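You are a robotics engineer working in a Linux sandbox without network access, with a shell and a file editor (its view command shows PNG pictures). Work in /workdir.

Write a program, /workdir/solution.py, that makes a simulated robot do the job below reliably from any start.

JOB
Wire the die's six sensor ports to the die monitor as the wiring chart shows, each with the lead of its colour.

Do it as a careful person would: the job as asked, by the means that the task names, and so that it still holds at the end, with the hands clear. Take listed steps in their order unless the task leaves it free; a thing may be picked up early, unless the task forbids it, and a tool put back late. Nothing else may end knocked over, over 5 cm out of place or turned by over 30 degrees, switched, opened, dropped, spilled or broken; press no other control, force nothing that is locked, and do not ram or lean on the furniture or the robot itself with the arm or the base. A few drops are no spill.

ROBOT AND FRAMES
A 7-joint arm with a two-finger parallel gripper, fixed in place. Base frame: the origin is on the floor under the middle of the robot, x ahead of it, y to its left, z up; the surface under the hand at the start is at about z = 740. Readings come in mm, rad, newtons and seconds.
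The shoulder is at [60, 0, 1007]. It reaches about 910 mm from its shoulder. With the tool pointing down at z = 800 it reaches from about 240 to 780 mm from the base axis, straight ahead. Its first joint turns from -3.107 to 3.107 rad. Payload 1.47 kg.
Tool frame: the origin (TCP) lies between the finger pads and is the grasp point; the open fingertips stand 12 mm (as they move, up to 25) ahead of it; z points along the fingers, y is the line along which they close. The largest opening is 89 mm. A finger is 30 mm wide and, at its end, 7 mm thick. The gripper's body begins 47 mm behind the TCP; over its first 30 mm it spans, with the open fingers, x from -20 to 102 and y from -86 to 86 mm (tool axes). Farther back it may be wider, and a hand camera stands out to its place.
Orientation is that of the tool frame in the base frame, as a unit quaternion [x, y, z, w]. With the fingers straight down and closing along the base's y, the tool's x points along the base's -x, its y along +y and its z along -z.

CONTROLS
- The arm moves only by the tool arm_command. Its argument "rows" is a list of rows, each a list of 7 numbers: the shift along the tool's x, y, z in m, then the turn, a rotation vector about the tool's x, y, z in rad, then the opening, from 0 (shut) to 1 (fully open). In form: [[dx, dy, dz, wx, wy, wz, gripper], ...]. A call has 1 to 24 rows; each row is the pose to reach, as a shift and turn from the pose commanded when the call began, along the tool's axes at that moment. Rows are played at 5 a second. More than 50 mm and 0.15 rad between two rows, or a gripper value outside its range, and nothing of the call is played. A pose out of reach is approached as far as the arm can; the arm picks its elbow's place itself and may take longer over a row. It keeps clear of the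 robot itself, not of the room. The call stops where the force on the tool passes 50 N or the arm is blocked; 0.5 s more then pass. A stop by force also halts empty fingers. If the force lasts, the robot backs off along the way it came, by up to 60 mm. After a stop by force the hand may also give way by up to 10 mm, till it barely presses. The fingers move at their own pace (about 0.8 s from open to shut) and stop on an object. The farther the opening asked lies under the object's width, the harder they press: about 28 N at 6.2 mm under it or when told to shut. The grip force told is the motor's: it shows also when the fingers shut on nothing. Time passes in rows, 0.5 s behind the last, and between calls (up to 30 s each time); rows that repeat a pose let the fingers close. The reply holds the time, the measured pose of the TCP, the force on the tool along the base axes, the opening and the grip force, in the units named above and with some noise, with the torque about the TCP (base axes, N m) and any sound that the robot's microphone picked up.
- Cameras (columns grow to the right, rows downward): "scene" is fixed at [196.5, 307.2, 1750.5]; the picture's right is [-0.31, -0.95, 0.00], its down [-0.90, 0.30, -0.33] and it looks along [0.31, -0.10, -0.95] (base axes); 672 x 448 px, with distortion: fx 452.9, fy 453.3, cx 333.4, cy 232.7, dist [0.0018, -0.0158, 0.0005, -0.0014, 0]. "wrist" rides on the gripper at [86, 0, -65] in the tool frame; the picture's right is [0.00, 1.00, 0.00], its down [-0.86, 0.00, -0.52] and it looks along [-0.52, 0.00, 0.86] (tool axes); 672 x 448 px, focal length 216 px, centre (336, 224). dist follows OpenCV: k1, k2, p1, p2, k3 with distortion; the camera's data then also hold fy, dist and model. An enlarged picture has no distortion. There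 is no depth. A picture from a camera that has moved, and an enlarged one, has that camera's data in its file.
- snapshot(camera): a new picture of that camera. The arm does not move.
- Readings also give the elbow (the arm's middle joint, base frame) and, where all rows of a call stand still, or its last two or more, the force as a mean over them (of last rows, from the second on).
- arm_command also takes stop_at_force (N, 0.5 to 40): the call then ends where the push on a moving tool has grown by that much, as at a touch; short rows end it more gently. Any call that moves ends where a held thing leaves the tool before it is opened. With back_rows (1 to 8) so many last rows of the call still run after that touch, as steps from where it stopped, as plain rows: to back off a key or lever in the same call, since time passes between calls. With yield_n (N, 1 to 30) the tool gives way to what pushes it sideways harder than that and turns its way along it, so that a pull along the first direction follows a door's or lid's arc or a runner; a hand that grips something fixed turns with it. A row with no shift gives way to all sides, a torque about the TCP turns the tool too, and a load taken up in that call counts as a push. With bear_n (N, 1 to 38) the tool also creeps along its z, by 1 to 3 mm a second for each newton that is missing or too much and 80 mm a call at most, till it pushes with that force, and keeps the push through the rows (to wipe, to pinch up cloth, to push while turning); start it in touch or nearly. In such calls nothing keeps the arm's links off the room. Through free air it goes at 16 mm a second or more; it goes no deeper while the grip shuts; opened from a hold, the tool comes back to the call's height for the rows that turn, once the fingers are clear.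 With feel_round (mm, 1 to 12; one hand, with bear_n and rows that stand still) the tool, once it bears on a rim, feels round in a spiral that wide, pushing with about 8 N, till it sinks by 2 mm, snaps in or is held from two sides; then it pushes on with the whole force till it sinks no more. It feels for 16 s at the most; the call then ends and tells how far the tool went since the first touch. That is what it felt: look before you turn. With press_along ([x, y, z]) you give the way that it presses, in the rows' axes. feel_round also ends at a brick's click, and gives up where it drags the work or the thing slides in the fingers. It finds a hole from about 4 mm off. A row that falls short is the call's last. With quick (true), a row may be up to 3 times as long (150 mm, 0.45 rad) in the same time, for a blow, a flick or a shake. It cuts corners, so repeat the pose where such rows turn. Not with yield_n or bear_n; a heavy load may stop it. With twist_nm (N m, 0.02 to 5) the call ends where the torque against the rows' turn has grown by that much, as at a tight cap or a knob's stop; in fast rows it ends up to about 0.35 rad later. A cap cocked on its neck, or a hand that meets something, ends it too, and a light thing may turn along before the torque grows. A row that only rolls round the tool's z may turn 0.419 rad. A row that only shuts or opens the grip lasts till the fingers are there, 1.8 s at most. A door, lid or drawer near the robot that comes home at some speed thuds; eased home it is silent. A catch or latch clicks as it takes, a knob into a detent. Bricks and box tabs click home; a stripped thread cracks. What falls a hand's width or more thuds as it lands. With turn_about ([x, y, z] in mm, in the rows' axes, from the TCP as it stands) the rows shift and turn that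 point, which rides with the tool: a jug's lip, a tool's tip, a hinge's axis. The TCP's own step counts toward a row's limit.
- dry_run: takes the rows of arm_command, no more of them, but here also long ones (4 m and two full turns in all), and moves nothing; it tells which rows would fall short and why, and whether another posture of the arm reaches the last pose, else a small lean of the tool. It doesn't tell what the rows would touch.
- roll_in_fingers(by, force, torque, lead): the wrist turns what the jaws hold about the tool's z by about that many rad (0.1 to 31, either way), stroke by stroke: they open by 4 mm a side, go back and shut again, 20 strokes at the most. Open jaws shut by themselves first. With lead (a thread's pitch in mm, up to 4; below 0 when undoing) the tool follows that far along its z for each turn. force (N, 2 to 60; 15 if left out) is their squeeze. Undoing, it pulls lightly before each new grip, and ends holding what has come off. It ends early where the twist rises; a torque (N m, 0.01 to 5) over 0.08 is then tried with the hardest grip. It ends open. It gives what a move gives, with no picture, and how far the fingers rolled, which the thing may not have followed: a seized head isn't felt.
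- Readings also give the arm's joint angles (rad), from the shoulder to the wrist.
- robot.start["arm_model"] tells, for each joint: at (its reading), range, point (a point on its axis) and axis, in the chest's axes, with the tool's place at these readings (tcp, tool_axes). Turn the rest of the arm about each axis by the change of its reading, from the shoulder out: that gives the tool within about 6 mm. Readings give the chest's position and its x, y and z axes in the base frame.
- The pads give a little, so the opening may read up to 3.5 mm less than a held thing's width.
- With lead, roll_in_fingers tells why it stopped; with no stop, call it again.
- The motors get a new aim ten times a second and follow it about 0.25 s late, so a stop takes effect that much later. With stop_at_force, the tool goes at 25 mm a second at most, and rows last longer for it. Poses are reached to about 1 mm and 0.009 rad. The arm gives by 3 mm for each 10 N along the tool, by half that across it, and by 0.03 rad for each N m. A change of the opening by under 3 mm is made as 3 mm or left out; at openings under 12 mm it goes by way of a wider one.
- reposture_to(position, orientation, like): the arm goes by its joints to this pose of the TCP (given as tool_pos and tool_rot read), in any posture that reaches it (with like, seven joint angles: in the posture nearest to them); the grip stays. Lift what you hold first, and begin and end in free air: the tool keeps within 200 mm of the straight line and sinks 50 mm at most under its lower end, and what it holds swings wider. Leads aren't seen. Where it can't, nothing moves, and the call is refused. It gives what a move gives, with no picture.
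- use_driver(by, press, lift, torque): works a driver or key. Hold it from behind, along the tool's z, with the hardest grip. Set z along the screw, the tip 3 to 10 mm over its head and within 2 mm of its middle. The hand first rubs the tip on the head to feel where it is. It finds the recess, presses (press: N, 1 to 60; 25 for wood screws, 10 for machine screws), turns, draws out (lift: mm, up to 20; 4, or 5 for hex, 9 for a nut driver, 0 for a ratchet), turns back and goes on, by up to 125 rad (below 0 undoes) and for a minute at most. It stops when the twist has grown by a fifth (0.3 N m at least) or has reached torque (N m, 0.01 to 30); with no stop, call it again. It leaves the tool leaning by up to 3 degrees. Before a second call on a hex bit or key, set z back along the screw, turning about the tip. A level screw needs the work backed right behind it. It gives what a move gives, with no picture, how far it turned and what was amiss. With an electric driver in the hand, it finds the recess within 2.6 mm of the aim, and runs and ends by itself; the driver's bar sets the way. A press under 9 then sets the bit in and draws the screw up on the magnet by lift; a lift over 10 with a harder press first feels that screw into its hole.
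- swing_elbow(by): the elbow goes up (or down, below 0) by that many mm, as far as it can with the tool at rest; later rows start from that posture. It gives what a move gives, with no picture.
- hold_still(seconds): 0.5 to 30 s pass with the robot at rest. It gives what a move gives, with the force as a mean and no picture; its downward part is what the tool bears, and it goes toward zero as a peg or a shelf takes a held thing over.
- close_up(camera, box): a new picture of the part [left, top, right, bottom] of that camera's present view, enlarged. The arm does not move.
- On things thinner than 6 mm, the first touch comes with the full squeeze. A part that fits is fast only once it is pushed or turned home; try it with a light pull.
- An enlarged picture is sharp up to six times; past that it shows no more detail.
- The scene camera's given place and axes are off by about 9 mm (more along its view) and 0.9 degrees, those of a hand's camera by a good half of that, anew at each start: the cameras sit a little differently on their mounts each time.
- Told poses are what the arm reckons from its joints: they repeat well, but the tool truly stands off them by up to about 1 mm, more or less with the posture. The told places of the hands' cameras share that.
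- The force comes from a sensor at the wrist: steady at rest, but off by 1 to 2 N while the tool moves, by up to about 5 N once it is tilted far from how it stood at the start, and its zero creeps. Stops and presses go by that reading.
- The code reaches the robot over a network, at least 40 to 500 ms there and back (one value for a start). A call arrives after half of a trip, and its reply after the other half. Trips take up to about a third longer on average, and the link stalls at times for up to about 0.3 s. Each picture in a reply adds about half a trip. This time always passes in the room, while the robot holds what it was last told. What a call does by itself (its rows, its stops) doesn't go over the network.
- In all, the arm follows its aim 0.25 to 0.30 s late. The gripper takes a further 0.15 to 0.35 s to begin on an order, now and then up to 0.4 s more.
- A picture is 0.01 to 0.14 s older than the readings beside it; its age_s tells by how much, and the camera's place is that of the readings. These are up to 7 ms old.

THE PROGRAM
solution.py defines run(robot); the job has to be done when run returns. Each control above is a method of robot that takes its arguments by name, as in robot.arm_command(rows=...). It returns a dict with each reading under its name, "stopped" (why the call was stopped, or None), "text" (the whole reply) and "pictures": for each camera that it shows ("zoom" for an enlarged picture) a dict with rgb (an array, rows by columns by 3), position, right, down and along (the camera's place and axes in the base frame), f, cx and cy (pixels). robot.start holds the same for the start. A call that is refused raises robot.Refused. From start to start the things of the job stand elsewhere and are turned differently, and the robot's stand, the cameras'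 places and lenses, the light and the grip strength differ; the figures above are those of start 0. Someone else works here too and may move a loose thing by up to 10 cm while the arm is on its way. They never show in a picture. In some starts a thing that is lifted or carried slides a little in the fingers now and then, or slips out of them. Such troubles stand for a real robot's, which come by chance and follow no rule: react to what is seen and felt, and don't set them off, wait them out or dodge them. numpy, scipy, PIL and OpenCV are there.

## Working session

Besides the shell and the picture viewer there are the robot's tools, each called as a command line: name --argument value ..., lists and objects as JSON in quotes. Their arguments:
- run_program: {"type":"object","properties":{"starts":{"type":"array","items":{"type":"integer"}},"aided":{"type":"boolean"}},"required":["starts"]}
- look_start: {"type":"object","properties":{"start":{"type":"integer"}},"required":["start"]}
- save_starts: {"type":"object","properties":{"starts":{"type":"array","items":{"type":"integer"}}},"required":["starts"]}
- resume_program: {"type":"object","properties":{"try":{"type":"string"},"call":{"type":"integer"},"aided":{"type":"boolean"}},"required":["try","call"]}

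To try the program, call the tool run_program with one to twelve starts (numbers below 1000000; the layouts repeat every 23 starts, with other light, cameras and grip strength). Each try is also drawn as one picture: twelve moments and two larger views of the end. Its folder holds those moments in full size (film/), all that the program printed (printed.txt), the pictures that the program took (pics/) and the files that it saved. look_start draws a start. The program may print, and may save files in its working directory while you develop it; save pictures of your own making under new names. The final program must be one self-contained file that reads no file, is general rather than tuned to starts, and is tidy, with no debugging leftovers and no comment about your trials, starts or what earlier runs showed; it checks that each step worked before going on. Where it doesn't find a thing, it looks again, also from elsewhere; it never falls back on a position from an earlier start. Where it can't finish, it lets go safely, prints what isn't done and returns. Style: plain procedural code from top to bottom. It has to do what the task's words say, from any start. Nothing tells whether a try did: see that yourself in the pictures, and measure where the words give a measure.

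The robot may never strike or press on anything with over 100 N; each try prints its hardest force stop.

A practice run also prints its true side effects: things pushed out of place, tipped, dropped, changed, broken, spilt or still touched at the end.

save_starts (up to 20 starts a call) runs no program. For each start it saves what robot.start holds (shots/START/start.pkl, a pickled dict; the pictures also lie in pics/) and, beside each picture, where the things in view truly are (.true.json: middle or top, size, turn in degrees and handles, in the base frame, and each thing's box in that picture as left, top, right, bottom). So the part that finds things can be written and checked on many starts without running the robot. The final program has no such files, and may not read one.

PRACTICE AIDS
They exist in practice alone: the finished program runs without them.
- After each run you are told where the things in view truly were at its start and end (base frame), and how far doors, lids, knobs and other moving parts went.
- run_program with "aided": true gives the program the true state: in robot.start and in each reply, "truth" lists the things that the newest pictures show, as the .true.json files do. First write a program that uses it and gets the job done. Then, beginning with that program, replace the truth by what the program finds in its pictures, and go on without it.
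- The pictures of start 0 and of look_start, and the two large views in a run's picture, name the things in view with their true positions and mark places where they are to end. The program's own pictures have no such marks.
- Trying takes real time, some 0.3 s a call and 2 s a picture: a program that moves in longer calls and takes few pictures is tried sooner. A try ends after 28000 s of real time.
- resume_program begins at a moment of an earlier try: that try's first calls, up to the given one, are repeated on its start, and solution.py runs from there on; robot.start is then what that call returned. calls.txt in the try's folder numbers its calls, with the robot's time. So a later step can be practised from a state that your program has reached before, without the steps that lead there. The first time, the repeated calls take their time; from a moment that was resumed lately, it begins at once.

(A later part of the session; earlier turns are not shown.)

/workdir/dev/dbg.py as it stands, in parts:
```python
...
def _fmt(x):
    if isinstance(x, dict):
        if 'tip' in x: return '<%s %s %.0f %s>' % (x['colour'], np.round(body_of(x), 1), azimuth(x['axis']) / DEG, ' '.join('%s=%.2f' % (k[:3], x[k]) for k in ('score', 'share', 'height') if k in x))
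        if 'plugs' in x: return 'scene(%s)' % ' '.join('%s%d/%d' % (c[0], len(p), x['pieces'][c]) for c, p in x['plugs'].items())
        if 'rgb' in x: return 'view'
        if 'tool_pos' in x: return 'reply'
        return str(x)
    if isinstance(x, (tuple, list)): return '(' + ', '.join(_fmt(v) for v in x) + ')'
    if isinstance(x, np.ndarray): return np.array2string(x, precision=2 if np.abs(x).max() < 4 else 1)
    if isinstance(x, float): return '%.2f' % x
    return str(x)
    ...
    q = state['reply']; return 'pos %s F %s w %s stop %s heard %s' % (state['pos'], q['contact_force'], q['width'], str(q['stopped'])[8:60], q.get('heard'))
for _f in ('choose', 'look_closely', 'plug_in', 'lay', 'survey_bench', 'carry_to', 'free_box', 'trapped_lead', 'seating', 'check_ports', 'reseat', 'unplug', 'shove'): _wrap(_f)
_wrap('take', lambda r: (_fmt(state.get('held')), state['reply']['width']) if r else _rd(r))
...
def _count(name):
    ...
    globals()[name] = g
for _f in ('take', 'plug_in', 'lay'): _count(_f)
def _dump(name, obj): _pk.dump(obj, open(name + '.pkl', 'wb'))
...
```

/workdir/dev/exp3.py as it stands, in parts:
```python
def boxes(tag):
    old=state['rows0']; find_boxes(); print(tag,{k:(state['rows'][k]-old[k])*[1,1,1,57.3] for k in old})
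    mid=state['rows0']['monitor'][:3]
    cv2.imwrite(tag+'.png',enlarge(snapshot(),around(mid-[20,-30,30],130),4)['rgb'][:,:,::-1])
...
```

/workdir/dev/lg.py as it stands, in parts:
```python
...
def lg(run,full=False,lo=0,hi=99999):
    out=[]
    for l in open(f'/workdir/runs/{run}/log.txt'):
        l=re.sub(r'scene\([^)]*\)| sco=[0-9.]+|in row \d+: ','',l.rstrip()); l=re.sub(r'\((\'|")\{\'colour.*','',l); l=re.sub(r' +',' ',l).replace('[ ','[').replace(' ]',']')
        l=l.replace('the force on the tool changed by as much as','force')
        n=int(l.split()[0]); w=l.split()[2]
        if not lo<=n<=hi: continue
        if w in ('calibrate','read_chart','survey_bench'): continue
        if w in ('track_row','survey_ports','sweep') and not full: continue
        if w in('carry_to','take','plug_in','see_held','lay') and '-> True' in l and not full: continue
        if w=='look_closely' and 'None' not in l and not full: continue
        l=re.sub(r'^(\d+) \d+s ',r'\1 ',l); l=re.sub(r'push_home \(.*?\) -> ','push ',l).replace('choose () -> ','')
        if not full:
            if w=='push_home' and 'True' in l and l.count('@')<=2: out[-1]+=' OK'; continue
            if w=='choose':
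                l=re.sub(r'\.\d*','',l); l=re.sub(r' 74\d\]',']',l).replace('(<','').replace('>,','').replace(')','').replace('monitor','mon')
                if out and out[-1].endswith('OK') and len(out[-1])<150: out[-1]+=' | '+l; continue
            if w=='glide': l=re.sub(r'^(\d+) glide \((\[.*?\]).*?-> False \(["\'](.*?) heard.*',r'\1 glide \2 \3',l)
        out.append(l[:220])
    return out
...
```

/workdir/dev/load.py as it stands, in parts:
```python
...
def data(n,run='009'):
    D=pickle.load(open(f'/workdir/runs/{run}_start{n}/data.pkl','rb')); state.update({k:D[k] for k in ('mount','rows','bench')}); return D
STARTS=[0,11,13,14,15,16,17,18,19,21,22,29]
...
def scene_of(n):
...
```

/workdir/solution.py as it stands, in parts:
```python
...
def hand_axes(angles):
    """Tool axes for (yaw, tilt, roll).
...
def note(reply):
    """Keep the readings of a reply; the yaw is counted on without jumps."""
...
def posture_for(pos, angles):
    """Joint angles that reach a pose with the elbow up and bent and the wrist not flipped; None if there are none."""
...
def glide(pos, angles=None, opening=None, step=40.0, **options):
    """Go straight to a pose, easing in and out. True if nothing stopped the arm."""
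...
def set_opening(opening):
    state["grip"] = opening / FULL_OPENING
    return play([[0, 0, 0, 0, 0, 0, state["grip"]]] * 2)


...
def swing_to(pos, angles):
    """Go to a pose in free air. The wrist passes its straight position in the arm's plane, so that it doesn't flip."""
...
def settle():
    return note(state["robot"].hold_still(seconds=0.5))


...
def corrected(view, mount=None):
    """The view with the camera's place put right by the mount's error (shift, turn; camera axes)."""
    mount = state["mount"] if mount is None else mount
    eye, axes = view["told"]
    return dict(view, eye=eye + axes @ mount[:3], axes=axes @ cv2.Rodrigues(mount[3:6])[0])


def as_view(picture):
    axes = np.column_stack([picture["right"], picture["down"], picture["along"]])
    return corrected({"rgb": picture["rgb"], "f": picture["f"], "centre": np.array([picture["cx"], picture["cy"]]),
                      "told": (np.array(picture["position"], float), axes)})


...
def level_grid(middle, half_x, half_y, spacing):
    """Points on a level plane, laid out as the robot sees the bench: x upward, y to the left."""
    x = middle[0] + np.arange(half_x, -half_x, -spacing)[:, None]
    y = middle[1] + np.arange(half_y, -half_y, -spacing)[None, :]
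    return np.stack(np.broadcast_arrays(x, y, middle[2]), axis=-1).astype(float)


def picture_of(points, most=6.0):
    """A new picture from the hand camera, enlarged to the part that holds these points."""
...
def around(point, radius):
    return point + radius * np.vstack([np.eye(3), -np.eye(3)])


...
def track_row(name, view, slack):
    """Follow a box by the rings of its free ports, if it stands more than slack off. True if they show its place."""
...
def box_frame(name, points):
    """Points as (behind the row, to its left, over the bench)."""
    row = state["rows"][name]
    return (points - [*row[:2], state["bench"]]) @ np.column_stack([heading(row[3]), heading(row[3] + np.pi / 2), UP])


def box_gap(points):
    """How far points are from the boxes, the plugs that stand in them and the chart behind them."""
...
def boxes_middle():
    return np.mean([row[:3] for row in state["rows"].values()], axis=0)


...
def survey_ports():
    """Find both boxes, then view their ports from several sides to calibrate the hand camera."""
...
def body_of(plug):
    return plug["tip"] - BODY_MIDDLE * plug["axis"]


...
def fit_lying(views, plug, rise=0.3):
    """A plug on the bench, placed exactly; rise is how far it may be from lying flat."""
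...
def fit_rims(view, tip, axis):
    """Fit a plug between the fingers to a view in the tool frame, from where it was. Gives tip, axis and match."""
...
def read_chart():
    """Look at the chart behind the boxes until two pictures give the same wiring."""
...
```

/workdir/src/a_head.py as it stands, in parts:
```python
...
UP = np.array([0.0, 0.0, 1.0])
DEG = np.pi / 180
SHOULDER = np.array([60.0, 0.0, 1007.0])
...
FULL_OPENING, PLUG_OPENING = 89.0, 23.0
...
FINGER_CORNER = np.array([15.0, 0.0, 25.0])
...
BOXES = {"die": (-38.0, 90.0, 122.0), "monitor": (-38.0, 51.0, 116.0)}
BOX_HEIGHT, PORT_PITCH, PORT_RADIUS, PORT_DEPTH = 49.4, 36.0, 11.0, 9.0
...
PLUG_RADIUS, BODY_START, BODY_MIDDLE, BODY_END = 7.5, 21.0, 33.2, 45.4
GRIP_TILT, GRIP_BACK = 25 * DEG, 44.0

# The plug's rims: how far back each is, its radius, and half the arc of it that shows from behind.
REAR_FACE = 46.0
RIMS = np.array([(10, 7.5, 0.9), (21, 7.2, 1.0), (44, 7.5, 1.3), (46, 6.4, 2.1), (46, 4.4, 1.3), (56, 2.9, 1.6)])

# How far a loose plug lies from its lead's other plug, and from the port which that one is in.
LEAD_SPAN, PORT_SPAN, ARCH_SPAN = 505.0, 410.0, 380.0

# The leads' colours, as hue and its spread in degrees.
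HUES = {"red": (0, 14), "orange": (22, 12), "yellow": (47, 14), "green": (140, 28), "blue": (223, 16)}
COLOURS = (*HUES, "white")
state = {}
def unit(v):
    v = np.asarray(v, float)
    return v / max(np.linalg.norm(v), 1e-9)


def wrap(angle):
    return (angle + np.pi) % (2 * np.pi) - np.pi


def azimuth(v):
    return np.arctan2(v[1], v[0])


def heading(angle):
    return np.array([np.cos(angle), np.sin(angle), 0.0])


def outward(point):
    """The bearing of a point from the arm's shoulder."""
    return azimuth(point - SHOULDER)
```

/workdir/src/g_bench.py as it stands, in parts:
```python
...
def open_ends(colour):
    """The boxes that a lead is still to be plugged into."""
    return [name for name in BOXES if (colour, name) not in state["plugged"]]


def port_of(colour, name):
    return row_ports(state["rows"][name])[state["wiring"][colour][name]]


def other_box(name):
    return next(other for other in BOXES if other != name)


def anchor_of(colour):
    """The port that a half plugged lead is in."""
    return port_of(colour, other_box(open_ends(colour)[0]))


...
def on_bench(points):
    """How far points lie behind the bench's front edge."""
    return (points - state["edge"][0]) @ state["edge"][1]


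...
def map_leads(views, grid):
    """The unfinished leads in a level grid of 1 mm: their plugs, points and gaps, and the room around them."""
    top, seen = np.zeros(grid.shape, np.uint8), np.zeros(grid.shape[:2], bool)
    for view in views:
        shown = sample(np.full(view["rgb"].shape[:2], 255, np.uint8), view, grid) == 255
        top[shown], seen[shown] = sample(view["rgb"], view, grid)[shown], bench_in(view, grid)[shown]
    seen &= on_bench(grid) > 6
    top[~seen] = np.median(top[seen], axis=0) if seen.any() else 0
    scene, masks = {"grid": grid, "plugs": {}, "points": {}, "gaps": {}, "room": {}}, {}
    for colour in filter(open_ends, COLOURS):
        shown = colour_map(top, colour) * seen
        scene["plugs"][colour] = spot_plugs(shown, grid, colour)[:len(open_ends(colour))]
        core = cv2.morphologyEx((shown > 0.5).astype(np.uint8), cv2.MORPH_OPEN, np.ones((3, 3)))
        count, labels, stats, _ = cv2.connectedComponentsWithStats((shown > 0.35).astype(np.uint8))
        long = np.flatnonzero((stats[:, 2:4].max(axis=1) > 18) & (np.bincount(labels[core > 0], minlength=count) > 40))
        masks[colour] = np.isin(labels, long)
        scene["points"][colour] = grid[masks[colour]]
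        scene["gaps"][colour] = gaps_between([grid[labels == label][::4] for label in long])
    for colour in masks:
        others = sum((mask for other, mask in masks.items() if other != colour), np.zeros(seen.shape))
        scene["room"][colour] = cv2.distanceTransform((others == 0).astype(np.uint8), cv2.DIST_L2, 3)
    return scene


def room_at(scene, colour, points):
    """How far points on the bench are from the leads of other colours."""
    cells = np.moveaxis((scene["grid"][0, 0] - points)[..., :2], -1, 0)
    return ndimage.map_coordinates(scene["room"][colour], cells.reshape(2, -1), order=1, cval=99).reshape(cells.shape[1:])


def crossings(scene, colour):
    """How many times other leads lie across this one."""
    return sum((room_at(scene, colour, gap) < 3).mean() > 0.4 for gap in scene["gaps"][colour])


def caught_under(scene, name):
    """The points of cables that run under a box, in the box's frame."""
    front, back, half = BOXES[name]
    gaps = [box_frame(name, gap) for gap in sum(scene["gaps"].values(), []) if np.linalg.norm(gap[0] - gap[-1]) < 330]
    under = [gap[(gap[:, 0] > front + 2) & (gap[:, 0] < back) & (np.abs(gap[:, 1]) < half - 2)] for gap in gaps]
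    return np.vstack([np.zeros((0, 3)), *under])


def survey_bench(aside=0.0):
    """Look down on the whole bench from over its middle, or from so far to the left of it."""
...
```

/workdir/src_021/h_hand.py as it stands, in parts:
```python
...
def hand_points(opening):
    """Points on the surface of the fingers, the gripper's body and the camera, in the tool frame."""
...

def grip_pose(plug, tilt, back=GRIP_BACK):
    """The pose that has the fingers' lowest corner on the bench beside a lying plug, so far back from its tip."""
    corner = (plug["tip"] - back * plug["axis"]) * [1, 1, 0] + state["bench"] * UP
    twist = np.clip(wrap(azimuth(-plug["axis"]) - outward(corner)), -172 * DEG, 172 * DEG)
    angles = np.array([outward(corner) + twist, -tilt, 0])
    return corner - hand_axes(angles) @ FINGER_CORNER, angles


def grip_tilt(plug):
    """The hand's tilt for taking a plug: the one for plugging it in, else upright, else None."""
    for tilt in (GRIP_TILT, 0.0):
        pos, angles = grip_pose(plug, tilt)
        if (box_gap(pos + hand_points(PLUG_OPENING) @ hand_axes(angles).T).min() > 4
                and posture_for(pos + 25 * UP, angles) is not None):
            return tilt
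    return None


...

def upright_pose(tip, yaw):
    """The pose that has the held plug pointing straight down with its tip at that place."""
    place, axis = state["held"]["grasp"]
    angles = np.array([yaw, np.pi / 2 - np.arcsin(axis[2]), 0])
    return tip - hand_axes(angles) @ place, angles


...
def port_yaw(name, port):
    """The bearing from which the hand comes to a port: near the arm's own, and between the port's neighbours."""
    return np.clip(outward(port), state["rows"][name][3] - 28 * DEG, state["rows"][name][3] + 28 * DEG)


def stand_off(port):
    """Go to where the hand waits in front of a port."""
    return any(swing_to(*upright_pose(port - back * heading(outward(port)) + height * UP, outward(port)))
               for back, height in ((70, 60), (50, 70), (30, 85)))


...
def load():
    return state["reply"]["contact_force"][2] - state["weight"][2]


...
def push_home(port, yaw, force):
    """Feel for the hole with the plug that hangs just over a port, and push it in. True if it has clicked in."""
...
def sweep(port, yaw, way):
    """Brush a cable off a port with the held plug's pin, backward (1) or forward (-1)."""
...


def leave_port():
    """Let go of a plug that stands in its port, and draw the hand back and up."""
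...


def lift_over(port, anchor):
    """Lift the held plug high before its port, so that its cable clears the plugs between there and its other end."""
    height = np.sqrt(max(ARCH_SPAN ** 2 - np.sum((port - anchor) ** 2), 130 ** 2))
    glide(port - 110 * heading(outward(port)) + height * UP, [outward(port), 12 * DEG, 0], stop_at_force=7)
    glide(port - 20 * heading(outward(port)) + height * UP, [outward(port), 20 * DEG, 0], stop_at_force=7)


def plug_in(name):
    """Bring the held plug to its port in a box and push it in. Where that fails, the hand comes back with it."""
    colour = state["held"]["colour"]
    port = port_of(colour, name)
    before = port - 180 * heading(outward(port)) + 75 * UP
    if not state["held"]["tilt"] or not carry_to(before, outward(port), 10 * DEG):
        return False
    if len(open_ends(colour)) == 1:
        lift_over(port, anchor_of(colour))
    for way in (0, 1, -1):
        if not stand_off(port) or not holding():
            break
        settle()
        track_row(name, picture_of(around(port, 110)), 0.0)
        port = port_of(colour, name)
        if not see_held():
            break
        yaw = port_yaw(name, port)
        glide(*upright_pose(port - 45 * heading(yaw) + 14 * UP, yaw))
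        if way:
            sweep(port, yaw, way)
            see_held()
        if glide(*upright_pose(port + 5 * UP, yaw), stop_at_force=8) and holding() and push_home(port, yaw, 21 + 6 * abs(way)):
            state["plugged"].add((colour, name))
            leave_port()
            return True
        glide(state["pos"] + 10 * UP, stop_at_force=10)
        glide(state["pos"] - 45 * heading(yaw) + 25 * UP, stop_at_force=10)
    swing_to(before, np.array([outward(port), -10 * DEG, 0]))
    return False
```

```bash
cd /workdir && python3 - <<'E'
p='src/g_bench.py'; s=open(p).read()
s=s.replace('''        masks[colour] = np.isin(labels, long)
        scene["points"][colour] = grid[masks[colour]]
''','''        masks[colour] = np.isin(labels, long).astype(np.uint8)
        scene["points"][colour] = grid[masks[colour] > 0]
        for plug in scene["plugs"][colour]:
            ends = [(grid[0, 0] - plug["tip"] + back * plug["axis"])[1::-1].round().astype(int) for back in (15, 38)]
            cv2.line(masks[colour], *ends, 1, 13)
''')
s=s.replace('''    gaps = [box_frame(name, gap) for gap in sum(scene["gaps"].values(), []) if np.linalg.norm(gap[0] - gap[-1]) < 330]
''','''    gaps = [box_frame(name, gap) for colour, gaps in scene["gaps"].items() for gap in gaps
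            if len(open_ends(colour)) == 2 and np.linalg.norm(gap[0] - gap[-1]) < 330]
''')
s=s.replace('"""The points of cables that run','"""The points of loose leads that run')
open(p,'w').write(s)

p='src/h_hand.py'; s=open(p).read()
a=s.index('def grip_tilt'); b=s.index('def upright_pose')
s=s[:a]+'''def hand_gap(pos, angles, opening):
    return box_gap(pos + hand_points(opening) @ hand_axes(angles).T).min()


def grip_tilt(plug):
    """The hand's tilt for taking a plug: the one for plugging it in, else another with room and reach, else None."""
    for tilt in (GRIP_TILT, 0.0, 2 * GRIP_TILT):
        pos, angles = grip_pose(plug, tilt)
        if hand_gap(pos, angles, PLUG_OPENING) > 3 and posture_for(pos + 25 * UP, angles) is not None:
            return tilt
    return None


def finger_room(scene, plug, back=GRIP_BACK):
    """How far other leads keep from where the fingers come down beside a plug."""
    across = np.cross(UP, plug["axis"])
    feet = [plug["tip"] - (back - a) * plug["axis"] + side * b * across
            for a in (-1, 4, 9) for b in (10, 13, 17) for side in (-1, 1)]
    return room_at(scene, plug["colour"], np.array(feet)).min()


def hover_over(pos, angles, height):
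    """Bring the hand over a pose on the bench, farther out or in where it can't stand straight over it."""
    return any(swing_to(pos + height * UP + shift * heading(outward(pos)), angles) for shift in (0, 35, -35, 70, -70))


def look_closely(plug):
    """The plug, or the place on a cable, as the hand sees it now (None if it is gone), and what lies around it."""
    settle()
    view = picture_of(around(body_of(plug), 60))
    scene = map_leads([view], level_grid([*body_of(plug)[:2], state["bench"] + PLUG_RADIUS], 110, 110, 1.0))
    if plug.get("cable"):
        return cable_hold(scene, plug["colour"], plug["tip"] - GRIP_BACK * plug["axis"], plug["axis"]), scene
    near = [found for found in scene["plugs"][plug["colour"]] if np.linalg.norm(body_of(found) - body_of(plug)) < 60]
    found = near and fit_lying([view], near[0], 2.0)
    return (found if found and found["share"] > 0.5 else None), scene


def touch_down(pos, angles):
    """Lower the fingers until they touch. Gives how far over pos they stop."""
    glide(pos - 8 * UP, angles, step=4, stop_at_force=4)
    return state["pos"][2] - pos[2]


def spread(pos, angles):
    """Brush aside what the fingers stand on, by opening them while they press on it lightly."""
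    for opening in (31, 41, 53):
        if hand_gap(pos, angles, opening) > 1:
            glide([*pos[:2], state["pos"][2] - 2], angles, opening)
            touch_down(pos, angles)
    glide(pos + 45 * UP, angles)


def take(plug):
    """Take a lying plug by its body, or a cable, and lift it off the bench. True if the fingers hold it."""
    tolerated = 3.0
    for _ in range(4):
        tilt = grip_tilt(plug)
        if tilt is None or not hover_over(*grip_pose(plug, tilt), 105):
            return False
        set_opening(PLUG_OPENING)
        expected, (plug, scene) = plug, look_closely(plug)
        if plug is None:
            return False
        if np.linalg.norm(plug["tip"] - expected["tip"]) > 20 or plug["axis"] @ expected["axis"] < 0.94:
            continue
        tilt = grip_tilt(plug)
        if tilt is None:
            return False
        back = max((GRIP_BACK, GRIP_BACK - 4, GRIP_BACK + 3), key=lambda b: min(finger_room(scene, plug, b), 3))
        pos, angles = grip_pose(plug, tilt, back)
        glide(pos + 30 * UP, angles)
        height = touch_down(pos, angles)
        if height > tolerated:
            tolerated = 8.0
            spread(pos, angles)
            continue
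        glide([*pos[:2], state["pos"][2] + (0.7 if plug.get("cable") else 1.3)], angles)
        width = set_opening(0)["width"]
        axis, under = (np.array([-np.cos(t), 0, np.sin(t)]) for t in (tilt, tilt + np.pi / 2))
        tip = FINGER_CORNER + back * axis + (height + 1.5 - PLUG_RADIUS) * under
        state["held"] = {"colour": plug["colour"], "tilt": tilt, "grasp": (tip, axis), "width": width}
        if (1.5 < width < 12 if plug.get("cable") else 12 < width < 18) and carry(state["pos"] + 30 * UP, angles):
            return True
        break
    let_go()
    return False


def holding():
    return state["reply"]["width"] > 0.7 * state["held"]["width"]


def let_go():
    """Open the fingers and lift them clear of the bench."""
    set_opening(PLUG_OPENING + 4)
    rise()


def rise():
    """Lift the hand over the boxes' height, and away from the robot where it is too near for that."""
    pos = state["pos"]
    spare = max(0.0, 270 - np.linalg.norm((pos - SHOULDER)[:2]))
    glide([*(pos + spare * heading(outward(pos)))[:2], max(pos[2], state["bench"] + 135)])


def see_held():
    """Look where the held plug sits in the fingers. True if it can be pushed home like that."""
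    tip, axis = state["held"]["grasp"]
    view = picture_of(around(state["pos"] + state["axes"] @ (tip - BODY_MIDDLE * axis), 30))
    tip, axis, match = fit_rims(corrected(dict(view, told=state["camera"][:2])), tip, axis)
    if match < 0.54:
        return False
    state["held"].update(grasp=(tip, axis), match=match)
    spare = (tip - FINGER_CORNER * [-1, 0, 1]) @ axis - PORT_DEPTH
    return 17 * DEG < np.arcsin(axis[2]) < 37 * DEG and spare > 2


def carry(point, angles):
    """Carry what is held to a point, or as near as the arm reaches. False if it is held back or lost."""
    for share in np.arange(0, 0.6, 0.08):
        pos = point + share * (SHOULDER - point) * [1, 1, 0]
        twist = np.clip(wrap(angles[0] - outward(pos)), -170 * DEG, 170 * DEG)
        reachable = np.array([outward(pos) + twist, *angles[1:]])
        if posture_for(pos, reachable) is not None:
            return glide(pos, reachable, stop_at_force=5) and holding()
    return False


def level(yaw):
    """The hand's angles that keep the held plug level, with its cable leaving toward yaw."""
    return np.array([yaw, -state["held"]["tilt"], 0])


def hoist(far_end):
    """Peel the held lead off the bench toward its far end until it hangs free. If it is caught, it is put back."""
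    start, angles = state["pos"], state["angles"]
    for share, height in ((0.4, 0.55), (0.75, 1.0)):
        point = start + share * (far_end - start)
        point = np.array([min(point[0], boxes_middle()[0] - 160), point[1], state["bench"] + height * HANG_HEIGHT])
        if not carry(point, angles):
            if holding():
                carry(start, angles)
                set_down()
            return False
    return True


def land(spot, port):
    """Let the hanging end of the held lead down on a spot, and pay the lead out from there toward a port."""
    before = port - 150 * heading(outward(port))
    top = spot + HANG_OFFSET * unit((before - spot) * [1, 1, 0])
    run_out = np.linalg.norm((before - top)[:2])
    yaw = azimuth(spot - before)
    return all(carry(np.array([*point[:2], state["bench"] + height]), angles) for point, height, angles in (
        (top, HANG_HEIGHT, level(yaw)), ((top + before) / 2, HANG_HEIGHT - 0.6 * run_out, level(yaw)),
        (before, max(HANG_HEIGHT - 1.15 * run_out, 140), [outward(port), 10 * DEG, 0])))


def set_down():
    """Lower what is held onto the bench where the hand is, and let go of it."""
    angles = level(state["angles"][0])
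    pos = np.array([*state["pos"][:2], state["bench"] - (hand_axes(angles) @ FINGER_CORNER)[2]])
    glide(pos + 30 * UP, angles, stop_at_force=10)
    touch_down(pos, angles)
    glide(state["pos"] + 1.3 * UP, angles)
    let_go()


def lay(spot, axis):
    """Lay the held plug down at a spot, pointing along axis. False if it had to be let go elsewhere."""
    pos, angles = grip_pose({"tip": spot + BODY_MIDDLE * axis, "axis": axis}, state["held"]["tilt"])
    start = state["pos"]
    front = np.array([min(start[0], boxes_middle()[0] - 150), start[1], max(start[2], state["bench"] + 100)])
    arrived = carry(front, state["angles"]) and carry(pos + 60 * UP, angles)
    set_down()
    return arrived


'''+s[b:]
a=s.index('def lift_over')
s=s[:a]+'''def lift_over(port, anchor):
    """Lift the held plug high before its port, so that its cable clears the plugs between there and its other end."""
    high = port + np.sqrt(max(ARCH_SPAN ** 2 - np.sum((port - anchor) ** 2), 130 ** 2)) * UP
    return all(carry(high - back * heading(outward(port)), [outward(port), tilt * DEG, 0])
               for back, tilt in ((120, 10), (20, 20)))


def plug_in(name):
    """Bring the held plug to its port in a box and push it in. Where that fails, the hand comes back with it."""
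    colour = state["held"]["colour"]
    port = port_of(colour, name)
    for way in (0, 1, -1):
        if not stand_off(port) or not holding():
            break
        settle()
        track_row(name, picture_of(around(port, 110)), 0.0)
        port = port_of(colour, name)
        if not see_held():
            break
        yaw = port_yaw(name, port)
        glide(*upright_pose(port - 45 * heading(yaw) + 14 * UP, yaw))
        if way:
            sweep(port, yaw, way)
            see_held()
        over = glide(*upright_pose(port + 5 * UP, yaw), stop_at_force=8) and holding()
        if over and push_home(port, yaw, 27 if way else 21):
            state["plugged"].add((colour, name))
            leave_port()
            return True
        glide(state["pos"] + 10 * UP, stop_at_force=10)
        glide(state["pos"] - 45 * heading(yaw) + 25 * UP, stop_at_force=10)
    swing_to(port - 180 * heading(outward(port)) + 110 * UP, np.array([outward(port), -10 * DEG, 0]))
    return False


def shove(name, aside):
    """Push a box back off a cable with the shut fingers, so far to the left of its middle."""
    row = state["rows"][name]
    back, angles = heading(row[3]), np.array([row[3], 45 * DEG, 0])
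    face = row[:3] + BOXES[name][0] * back + aside * np.cross(UP, back) - 14 * UP
    pos = face - hand_axes(angles) @ FINGER_CORNER
    set_opening(0)
    if swing_to(pos - 15 * back + 130 * UP, angles):
        glide(pos - 15 * back + 25 * UP, angles)
        glide(pos - 15 * back, angles, stop_at_force=5)
        glide([*(pos + SHOVE * back)[:2], state["pos"][2]], angles, step=3, stop_at_force=38)
        glide(state["pos"] - 25 * back + 15 * UP, angles)
        rise()


'''
open(p,'w').write(s)

p='src/a_head.py'; s=open(p).read()
a=s.index('# How far a loose plug lies'); b=s.index("# The leads' colours")
s=s[:a]+'''# A lead: how far a loose plug lies from its other plug and from the port which that one is in, how far from that
# port it may be lifted, and how high and how far aside the hand is from a lead's end that hangs just clear.
LEAD_SPAN, PORT_SPAN, ARCH_SPAN, HANG_HEIGHT, HANG_OFFSET = 490.0, 410.0, 380.0, 540.0, 75.0

# How far a box that stands on a cable is pushed at a time.
SHOVE = 24.0

'''+s[b:]
open(p,'w').write(s)

p='src/g_bench.py'; s=open(p).read()
s=s.replace('''def crossings(''','''def cable_hold(scene, colour, place, way):
    """A hold on a cable near a place, told like a plug that points about that way; None if no bare cable is there."""
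    points = scene["points"][colour]
    for radius in (16, 12):
        near = points[np.linalg.norm((points - place)[:, :2], axis=1) < radius]
        if len(near) < 30:
            return None
        place = near.mean(axis=0)
    spreads, ways = np.linalg.eigh(np.cov(near[:, :2].T))
    axis = np.array([*ways[:, 1], 0]) * np.sign(ways[:, 1] @ way[:2] + 1e-9)
    if spreads[0] > 7 or spreads[1] < 30:
        return None
    return {"colour": colour, "tip": place + GRIP_BACK * axis, "axis": axis, "cable": True}


def crossings(''')
open(p,'w').write(s)
E
cat > src/i_plan.py <<'E'
# ---------------------------------------------------------------- choosing the next step

def spot_cost(scene, colour, spots):
    """How bad these places are for a loose plug: 0 where it is in easy reach, safe on the bench and by itself."""
    middle, reach = boxes_middle(), np.linalg.norm((spots - SHOULDER)[..., :2], axis=-1)
    lacks = (85 - box_gap(spots), spots[..., 0] - middle[0] + 30, 65 - on_bench(spots),
             np.abs(spots[..., 1] - middle[1]) - 420, 230 - reach, reach - 680)
    return 3 * np.clip(lacks, 0, None).sum(axis=0) + np.clip(35 - room_at(scene, colour, spots), 0, None)


def best_spot(scene, colour, centre, radius, toward):
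    """The best place for a loose plug so far from a centre, by preference toward a point: its cost, spot and axis."""
    axes = np.array([heading(turn) for turn in np.arange(60, 300, 1.5) * DEG])
    spots = np.array([*centre[:2], state["bench"] + PLUG_RADIUS]) + radius * axes
    costs = np.mean([spot_cost(scene, colour, spots + shift * axes) for shift in (-25, 0, 25)], axis=0)
    costs += 40 * np.clip(0.7 - axes @ unit((toward - centre) * [1, 1, 0]), 0, None)
    for best in costs.argsort()[:30:2]:
        swivelled = [heading(azimuth(axes[best]) + turn * DEG) for turn in (-25, 25)]
        if all(grip_tilt({"tip": spots[best] + BODY_MIDDLE * way, "axis": way}) == GRIP_TILT for way in swivelled):
            return costs[best], spots[best], axes[best]
    return costs.min() + 60, spots[costs.argmin()], axes[costs.argmin()]


def landing(scene, colour, name):
    """The cost and the spot for a lead's loose end while its other end goes into that box."""
    return best_spot(scene, colour, port_of(colour, name), PORT_SPAN + 20, port_of(colour, other_box(name)))[:2]


def far_end(scene, plug):
    """Where the other plug of a loose lead lies, or else its farthest point that is seen."""
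    others = [body_of(other) for other in scene["plugs"][plug["colour"]] if other is not plug]
    points = np.vstack([*others] or [body_of(plug), scene["points"][plug["colour"]]])
    return points[np.linalg.norm(points - body_of(plug), axis=1).argmax()]


def box_for(plug):
    """The box that a plug goes into. For a lead's first plug, the other box lies on its cable's side."""
    colour = plug["colour"]
    twist = wrap(azimuth(-plug["axis"]) - outward(plug["tip"]))
    return min(open_ends(colour), key=lambda name: twist * port_of(colour, name)[1])


def span(colour):
    return np.linalg.norm(port_of(colour, "die") - port_of(colour, "monitor"))


def lead_cost(scene, colour):
    """How late a lead's turn is.

    A half plugged lead comes first, and none before those that lie on it, which it would lift onto the boxes.
    Then come leads that reach in between the boxes, and then those with far ports, whose arches stand best.
    """
    offsets = scene["points"][colour] - boxes_middle()
    between = ((offsets[:, 0] > -10) & (np.abs(offsets[:, 1]) < 200)).sum() > 100
    turn = -900 if len(open_ends(colour)) == 1 else 600 * min(crossings(scene, colour), 2) - 300 * between
    return turn - span(colour) + 150 * state["setbacks"].count(colour)


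def hold_cost(scene, plug):
    """How unlikely it is that the fingers get hold of a plug or a cable."""
    failed = sum(np.linalg.norm(body_of(plug) - place) < 30 for place in state["failures"])
    return 10 * np.clip(3 - finger_room(scene, plug), 0, None) + 120 * failed


def best_cable_hold(scene, colour):
    """A hold on a lead's cable that the hand can take, as near to a loose end as may be; None if there is none."""
    points = scene["points"][colour][::40]
    half = len(open_ends(colour)) == 1
    if half:
        points = points[(np.linalg.norm(points - anchor_of(colour), axis=1) > 130) & (box_gap(points) > 25)]
    if not len(points):
        return None
    centre = anchor_of(colour) if half else points.mean(axis=0)
    holds = filter(None, (cable_hold(scene, colour, point, side * (point - centre)) for point in points for side in (1, -1)))
    ranked = sorted(holds, key=lambda hold: 3 * hold_cost(scene, hold) - np.linalg.norm(hold["tip"] - centre))
    return next((hold for hold in ranked[:60] if grip_tilt(hold) is not None), None)


def choose(scene):
    """The plug to take next, or the hold on a cable whose plugs can't be taken; None if there is neither."""
    options = []
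    for colour, plugs in scene["plugs"].items():
        turn = lead_cost(scene, colour)
        options.append((turn + 260, colour))
        for plug in plugs:
            tilt = grip_tilt(plug)
            if tilt is not None:
                cost = turn + hold_cost(scene, plug) + 90 * (tilt != GRIP_TILT)
                if len(open_ends(colour)) == 2:
                    cost += min(landing(scene, colour, box_for(plug))[0], 80)
                options.append((cost, plug))
    ranked = (option for _, option in sorted(options, key=lambda pair: pair[0]))
    return next(filter(None, (best_cable_hold(scene, o) if isinstance(o, str) else o for o in ranked)), None)


E
cat > src/z_run.py <<'E'
# ---------------------------------------------------------------- the job

def begin(robot):
    state.clear()
    state.update(robot=robot, model={key: np.array(value, float) for key, value in robot.start["arm_model"].items()},
                 chest=np.array(robot.start["chest position"], float), grip=1.0, mount=np.zeros(6), bench=740.0,
                 plugged=set(), failures=[], setbacks=[], shoves=[], wiring={}, sounds="", aside=0.0)
    note(robot.start)
    lens = as_view(robot.start["pictures"]["wrist"])
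    state["camera"] = (state["axes"].T @ (lens["eye"] - state["pos"]), state["axes"].T @ lens["axes"], lens)


def free_cable(scene):
    """Push back a box that stands on a cable, as long as it stays well within its place. True if one was pushed."""
    for name, (front, _, _) in BOXES.items():
        caught, row = caught_under(scene, name), state["rows"][name]
        earlier = [was for box, was in state["shoves"] if box == name] + [row]
        moved = row - earlier[0]
        if len(caught) and len(earlier) <= 4 and np.linalg.norm(moved[:2]) < 33 and abs(moved[3]) < 20 * DEG:
            state["shoves"].append((name, row))
            shove(name, np.clip(np.average(caught[:, 1], weights=caught[:, 0] - front), -85, 85))
            if not state["plugged"]:
                survey_ports()
            return True
    return False


def tug(scene, hold):
    """Drag the held cable out into the open, so that its plug follows."""
    colour, place = hold["colour"], hold["tip"] - GRIP_BACK * hold["axis"]
    centre, radius = place, 150.0
    if len(open_ends(colour)) == 1:
        centre = anchor_of(colour)
        radius = np.clip(np.linalg.norm(place - centre), 230, PORT_SPAN - 60)
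    spot = best_spot(scene, colour, centre, radius, boxes_middle() - [300, 0, 0])[1]
    lay(spot, hold["axis"])


def wire(scene, plug):
    """Bring the held plug to its port and plug it in, or else lay it where it can be taken well. True if it is in."""
    colour, name = plug["colour"], box_for(plug)
    port, fit = port_of(colour, name), state["held"]["tilt"] == GRIP_TILT
    if len(open_ends(colour)) == 2:
        centre, radius = landing(scene, colour, name)[1], LEAD_SPAN
        if not hoist(far_end(scene, plug)):
            return False
        ready = land(centre, port) and fit
    else:
        centre, radius = anchor_of(colour), PORT_SPAN - 20
        ready = fit and lift_over(port, centre)
    if ready and plug_in(name):
        return True
    if holding():
        lay(*best_spot(scene, colour, centre, radius, port)[1:])
    return False


def wire_all():
    """Plug in lead after lead. After a step that failed, the bench is looked at from another side."""
    troubles = 0
    for _ in range(45):
        if len(state["plugged"]) == 2 * len(COLOURS) or troubles > 8:
            return
        scene = survey_bench((0, 0, 220, -220)[troubles % 4])
        if scene and free_cable(scene):
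            continue
        plug = scene and choose(scene)
        troubles += 1
        if not plug:
            continue
        if not take(plug):
            state["failures"].append(body_of(plug))
        elif plug.get("cable"):
            tug(scene, plug)
        elif wire(scene, plug):
            troubles = 0
        elif state["held"]["tilt"] == GRIP_TILT:
            state["setbacks"].append(plug["colour"])


def run(robot):
    begin(robot)
    if not survey_ports():
        print("Not done: the ports of the die and the monitor were not found.")
        return
    survey_bench()
    state["wiring"] = read_chart()
    if not state["wiring"]:
        print("Not done: the wiring chart could not be read.")
        return
    wire_all()
E
python3 - <<'E'
p='/workdir/dev/dbg.py'; s=open(p).read()
s=s.replace("len(p), x['pieces'][c])","len(p), crossings(x, c))")
s=s.replace("'carry_to', 'free_box', 'trapped_lead', 'seating', 'check_ports', 'reseat', 'unplug', 'shove')","'hoist', 'land', 'lift_over', 'spread', 'tug', 'check_ports', 'reseat', 'shove')")
s=s.replace("for _f in ('take', 'plug_in', 'lay'): _count(_f)","for _f in ('take', 'wire'): _count(_f)\n_wrap('carry', _rd, lambda r: not r)")
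s=s.replace("""for k in ('score', 'share', 'height') if k in x))""","""for k in ('score', 'share', 'cable') if k in x))""")
open(p,'w').write(s)
p='/workdir/dev/lg.py'; s=open(p).read()
s=s.replace("'see_held','lay')","'see_held','lay','hoist','lift_over','land')")
s=s.replace(".replace('(<','')",".replace('<','').replace('>','')")
open(p,'w').write(s)
E
cat src/*.py dev/dbg.py > solution.py; python3 -c "
exec(open('dev/load.py').read())
import time
for n in (0,2,3,4,5,6,7,9,11,14,19,21):
    D,sc=scene_of(n); state.update(setbacks=[],failures=[]); t=time.time(); p=choose(sc); t=time.time()-t
    c=p['colour']; print(n,c,body_of(p).round(),p.get('cable'),box_for(p),landing(sc,c,box_for(p)),'%.1fs'%t,'| tilts',[(c[0],[None if (g:=grip_tilt(q)) is None else round(g/DEG) for q in ps]) for c,ps in sc['plugs'].items() if any(grip_tilt(q)!=GRIP_TILT for q in ps)], np.round(body_of(h)) if (h:=best_cable_hold(sc,'red')) else None)
"
```

```text
0 orange [ 475. -151.  747.] None die (np.float64(14.245994567871094), array([457.58, 272.32, 746.92])) 0.7s | tilts [('r', [None, None])] None
2 orange [ 358. -156.  747.] None die (np.float64(10.60549545288086), array([358.8 , 267.2 , 746.75])) 0.7s | tilts [('r', [None, 0])] [ 512. -119.  747.]
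3 orange [414. 443. 747.] None monitor (np.float64(5.646119435628255), array([406.19, -10.16, 746.97])) 0.7s | tilts [] [496. 517. 747.]
4 orange [ 388. -141.  747.] None die (np.float64(0.0), array([309.47, 358.27, 747.4 ])) 0.5s | tilts [('r', [None, 25])] [537. 537. 747.]
5 green [ 416. -119.  747.] None die (np.float64(0.0), array([407.92, 349.16, 747.09])) 0.8s | tilts [('r', [25, None])] [ 528. -127.  747.]
6 orange [344. 101. 747.] None die (np.float64(0.0), array([393.95, 434.23, 746.74])) 0.5s | tilts [('r', [0, None]), ('y', [0, 25])] [569. 294. 747.]
7 orange [298. 493. 747.] None monitor (np.float64(0.8709831237792969), array([310.61, -33.27, 746.88])) 0.7s | tilts [('w', [25, None])] [457.  72. 747.]
9 green [ 425. -137.  747.] None die (np.float64(0.0), array([500.92, 352.44, 746.95])) 0.6s | tilts [('r', [None, 25]), ('y', [0, 0])] [547. 447. 747.]
11 blue [499. 250. 747.] None die (np.float64(8.34268379290854), array([348.61, 391.78, 746.74])) 0.5s | tilts [('w', [25, None])] [ 513. -173.  747.]Traceback (most recent call last):
  File "<string>", line 5, in <module>
    D,sc=scene_of(n); state.update(setbacks=[],failures=[]); t=time.time(); p=choose(sc); t=time.time()-t
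                                                                              ~~~~~~^^^^
  File "src", line 1270, in choose
  File "src", line 1243, in lead_cost
  File "src", line 1231, in span
  File "src", line 706, in port_of
  File "src", line 277, in row_ports
IndexError: index 4 is out of bounds for axis 0 with size 4
```

```bash
cd /workdir && sed -i "s/; return D$/; state['rows']={k:np.r_[v,0][:5] for k,v in state['rows'].items()}; return D/" dev/load.py && python3 -c "
exec(open('dev/load.py').read())
for n in [0,2,3,4,5,6,7,8,9,10,11,13,14,15,16,17,18,19,21,22]:
    D,sc=scene_of(n); state.update(setbacks=[],failures=[])
    for c,ps in sc['plugs'].items():
        if all(grip_tilt(p) is None for p in ps) or (c=='red' and n in (0,2)):
            for p in ps:
                pos,ang=grip_pose(p,0.); out=[]
                for roll in (-15,-8,0,8,15):
                    a=ang+[0,0,roll*DEG]; c0=p['tip']-33*p['axis']; q=c0-hand_axes(a)@[0,0,21]
                    out.append(round(hand_gap(q,a,21)))
                print(n,c,body_of(p).round(),round(azimuth(p['axis'])/DEG),'gap %.0f'%box_gap(body_of(p)),out,'reach %.0f'%np.linalg.norm((body_of(p)-SHOULDER)[:2]))
"
```

```text
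0 red [699. 501. 747.] 75 gap 119 [12, 24, 32, 35, 39] reach 812
0 red [608. -21. 747.] -98 gap 30 [11, 6, 0, 0, 0] reach 548
2 red [518. 376. 747.] 90 gap 35 [0, 0, 2, 10, 16] reach 592
2 red [ 511. -155.  747.] -90 gap 43 [20, 14, 8, 7, 7] reach 477
17 red [565.  52. 748.] -90 gap 30 [12, 6, 0, 0, 0] reach 508
17 red [608. 568. 748.] 68 gap 41 [2, 8, 13, 17, 20] reach 789
19 red [521. 582. 747.] 90 gap 66 [23, 27, 31, 34, 38] reach 743
19 red [515.  47. 747.] -90 gap 26 [6, 1, 0, 0, 0] reach 457
```

```bash
cd /workdir && python3 - <<'E'
p='src/h_hand.py'; s=open(p).read()
a=s.index('def grip_pose'); b=s.index('def hand_gap')
s=s[:a]+'''def grip_pose(plug, grip, back=GRIP_BACK):
    """The pose that has the fingers' lowest corner on the bench beside a lying plug, so far back from its tip."""
    tilt, roll = grip
    corner = (plug["tip"] - back * plug["axis"]) * [1, 1, 0] + (state["bench"] + 18.5 * abs(np.sin(roll))) * UP
    twist = np.clip(wrap(azimuth(-plug["axis"]) - outward(corner)), -172 * DEG, 172 * DEG)
    angles = np.array([outward(corner) + twist, -tilt, roll])
    return corner - hand_axes(angles) @ FINGER_CORNER, angles


'''+s[b:]
a=s.index('def grip_tilt'); b=s.index('def finger_room')
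s=s[:a]+'''def grip_for(plug):
    """The first of the grips for which the hand has room and reach at this plug; None if there is none."""
    for grip in GRIPS[:3] if plug.get("cable") else GRIPS:
        pos, angles = grip_pose(plug, grip)
        if hand_gap(pos, angles, PLUG_OPENING) > 2.5 and posture_for(pos + 25 * UP, angles) is not None:
            return grip
    return None


'''+s[b:]
s=s.replace('''        tilt = grip_tilt(plug)
        if tilt is None or not hover_over(*grip_pose(plug, tilt), 105):''','''        grip = grip_for(plug)
        if grip is None or not hover_over(*grip_pose(plug, grip), 105):''')
s=s.replace('''        tilt = grip_tilt(plug)
        if tilt is None:
            return False
''','''        grip = grip_for(plug)
        if grip is None:
            return False
        tilt, roll = grip
''')
s=s.replace('grip_pose(plug, tilt, back)','grip_pose(plug, grip, back)')
s=s.replace('(0.7 if plug.get("cable") else 1.3)','(0.4 if roll or plug.get("cable") else 1.3)')
s=s.replace('"axis": axis}, state["held"]["tilt"])','"axis": axis}, (state["held"]["tilt"], 0))')
open(p,'w').write(s)
p='src/i_plan.py'; s=open(p).read()
s=s.replace('''grip_tilt({"tip": spots[best] + BODY_MIDDLE * way, "axis": way}) == GRIP_TILT''','''grip_for({"tip": spots[best] + BODY_MIDDLE * way, "axis": way}) == GRIPS[0]''')
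s=s.replace('grip_tilt(hold) is not None','grip_for(hold)')
s=s.replace('''            tilt = grip_tilt(plug)
            if tilt is not None:
                cost = turn + hold_cost(scene, plug) + 90 * (tilt != GRIP_TILT)''','''            grip = grip_for(plug)
            if grip:
                cost = turn + hold_cost(scene, plug) + 90 * (grip != GRIPS[0]) + 150 * abs(grip[1])''')
open(p,'w').write(s)
p='src/a_head.py'; s=open(p).read()
s=s.replace('''GRIP_TILT, GRIP_BACK = 25 * DEG, 44.0
''','''GRIP_TILT, GRIP_BACK = 25 * DEG, 44.0

# The hand's tilt and roll for taking a plug: the first is fit for plugging it in, the others reach awkward places.
GRIPS = [(GRIP_TILT, 0), (0, 0), (2 * GRIP_TILT, 0), (0, 8 * DEG), (0, -8 * DEG), (0, 16 * DEG), (0, -16 * DEG)]
''')
open(p,'w').write(s)
E
grep -n grip_tilt src/*.py; cat src/*.py dev/dbg.py > solution.py; python3 -c "
exec(open('dev/load.py').read())
for n in (0,17,19,14):
    D,sc=scene_of(n); state.update(setbacks=[],failures=[]); p=choose(sc)
    print(n,p['colour'],body_of(p).round(),p.get('cable'),[grip_for(q) for q in sc['plugs']['red']])
"
```

```text
0 orange [ 475. -151.  747.] None [None, (0, -0.13962634015954636)]
17 orange [401.  88. 748.] None [(0, -0.13962634015954636), None]
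19 white [472.  -8. 747.] None [(0, 0.2792526803190927), (0, -0.2792526803190927)]
14 red [506. 588. 747.] None [(0.4363323129985824, 0), None]
```

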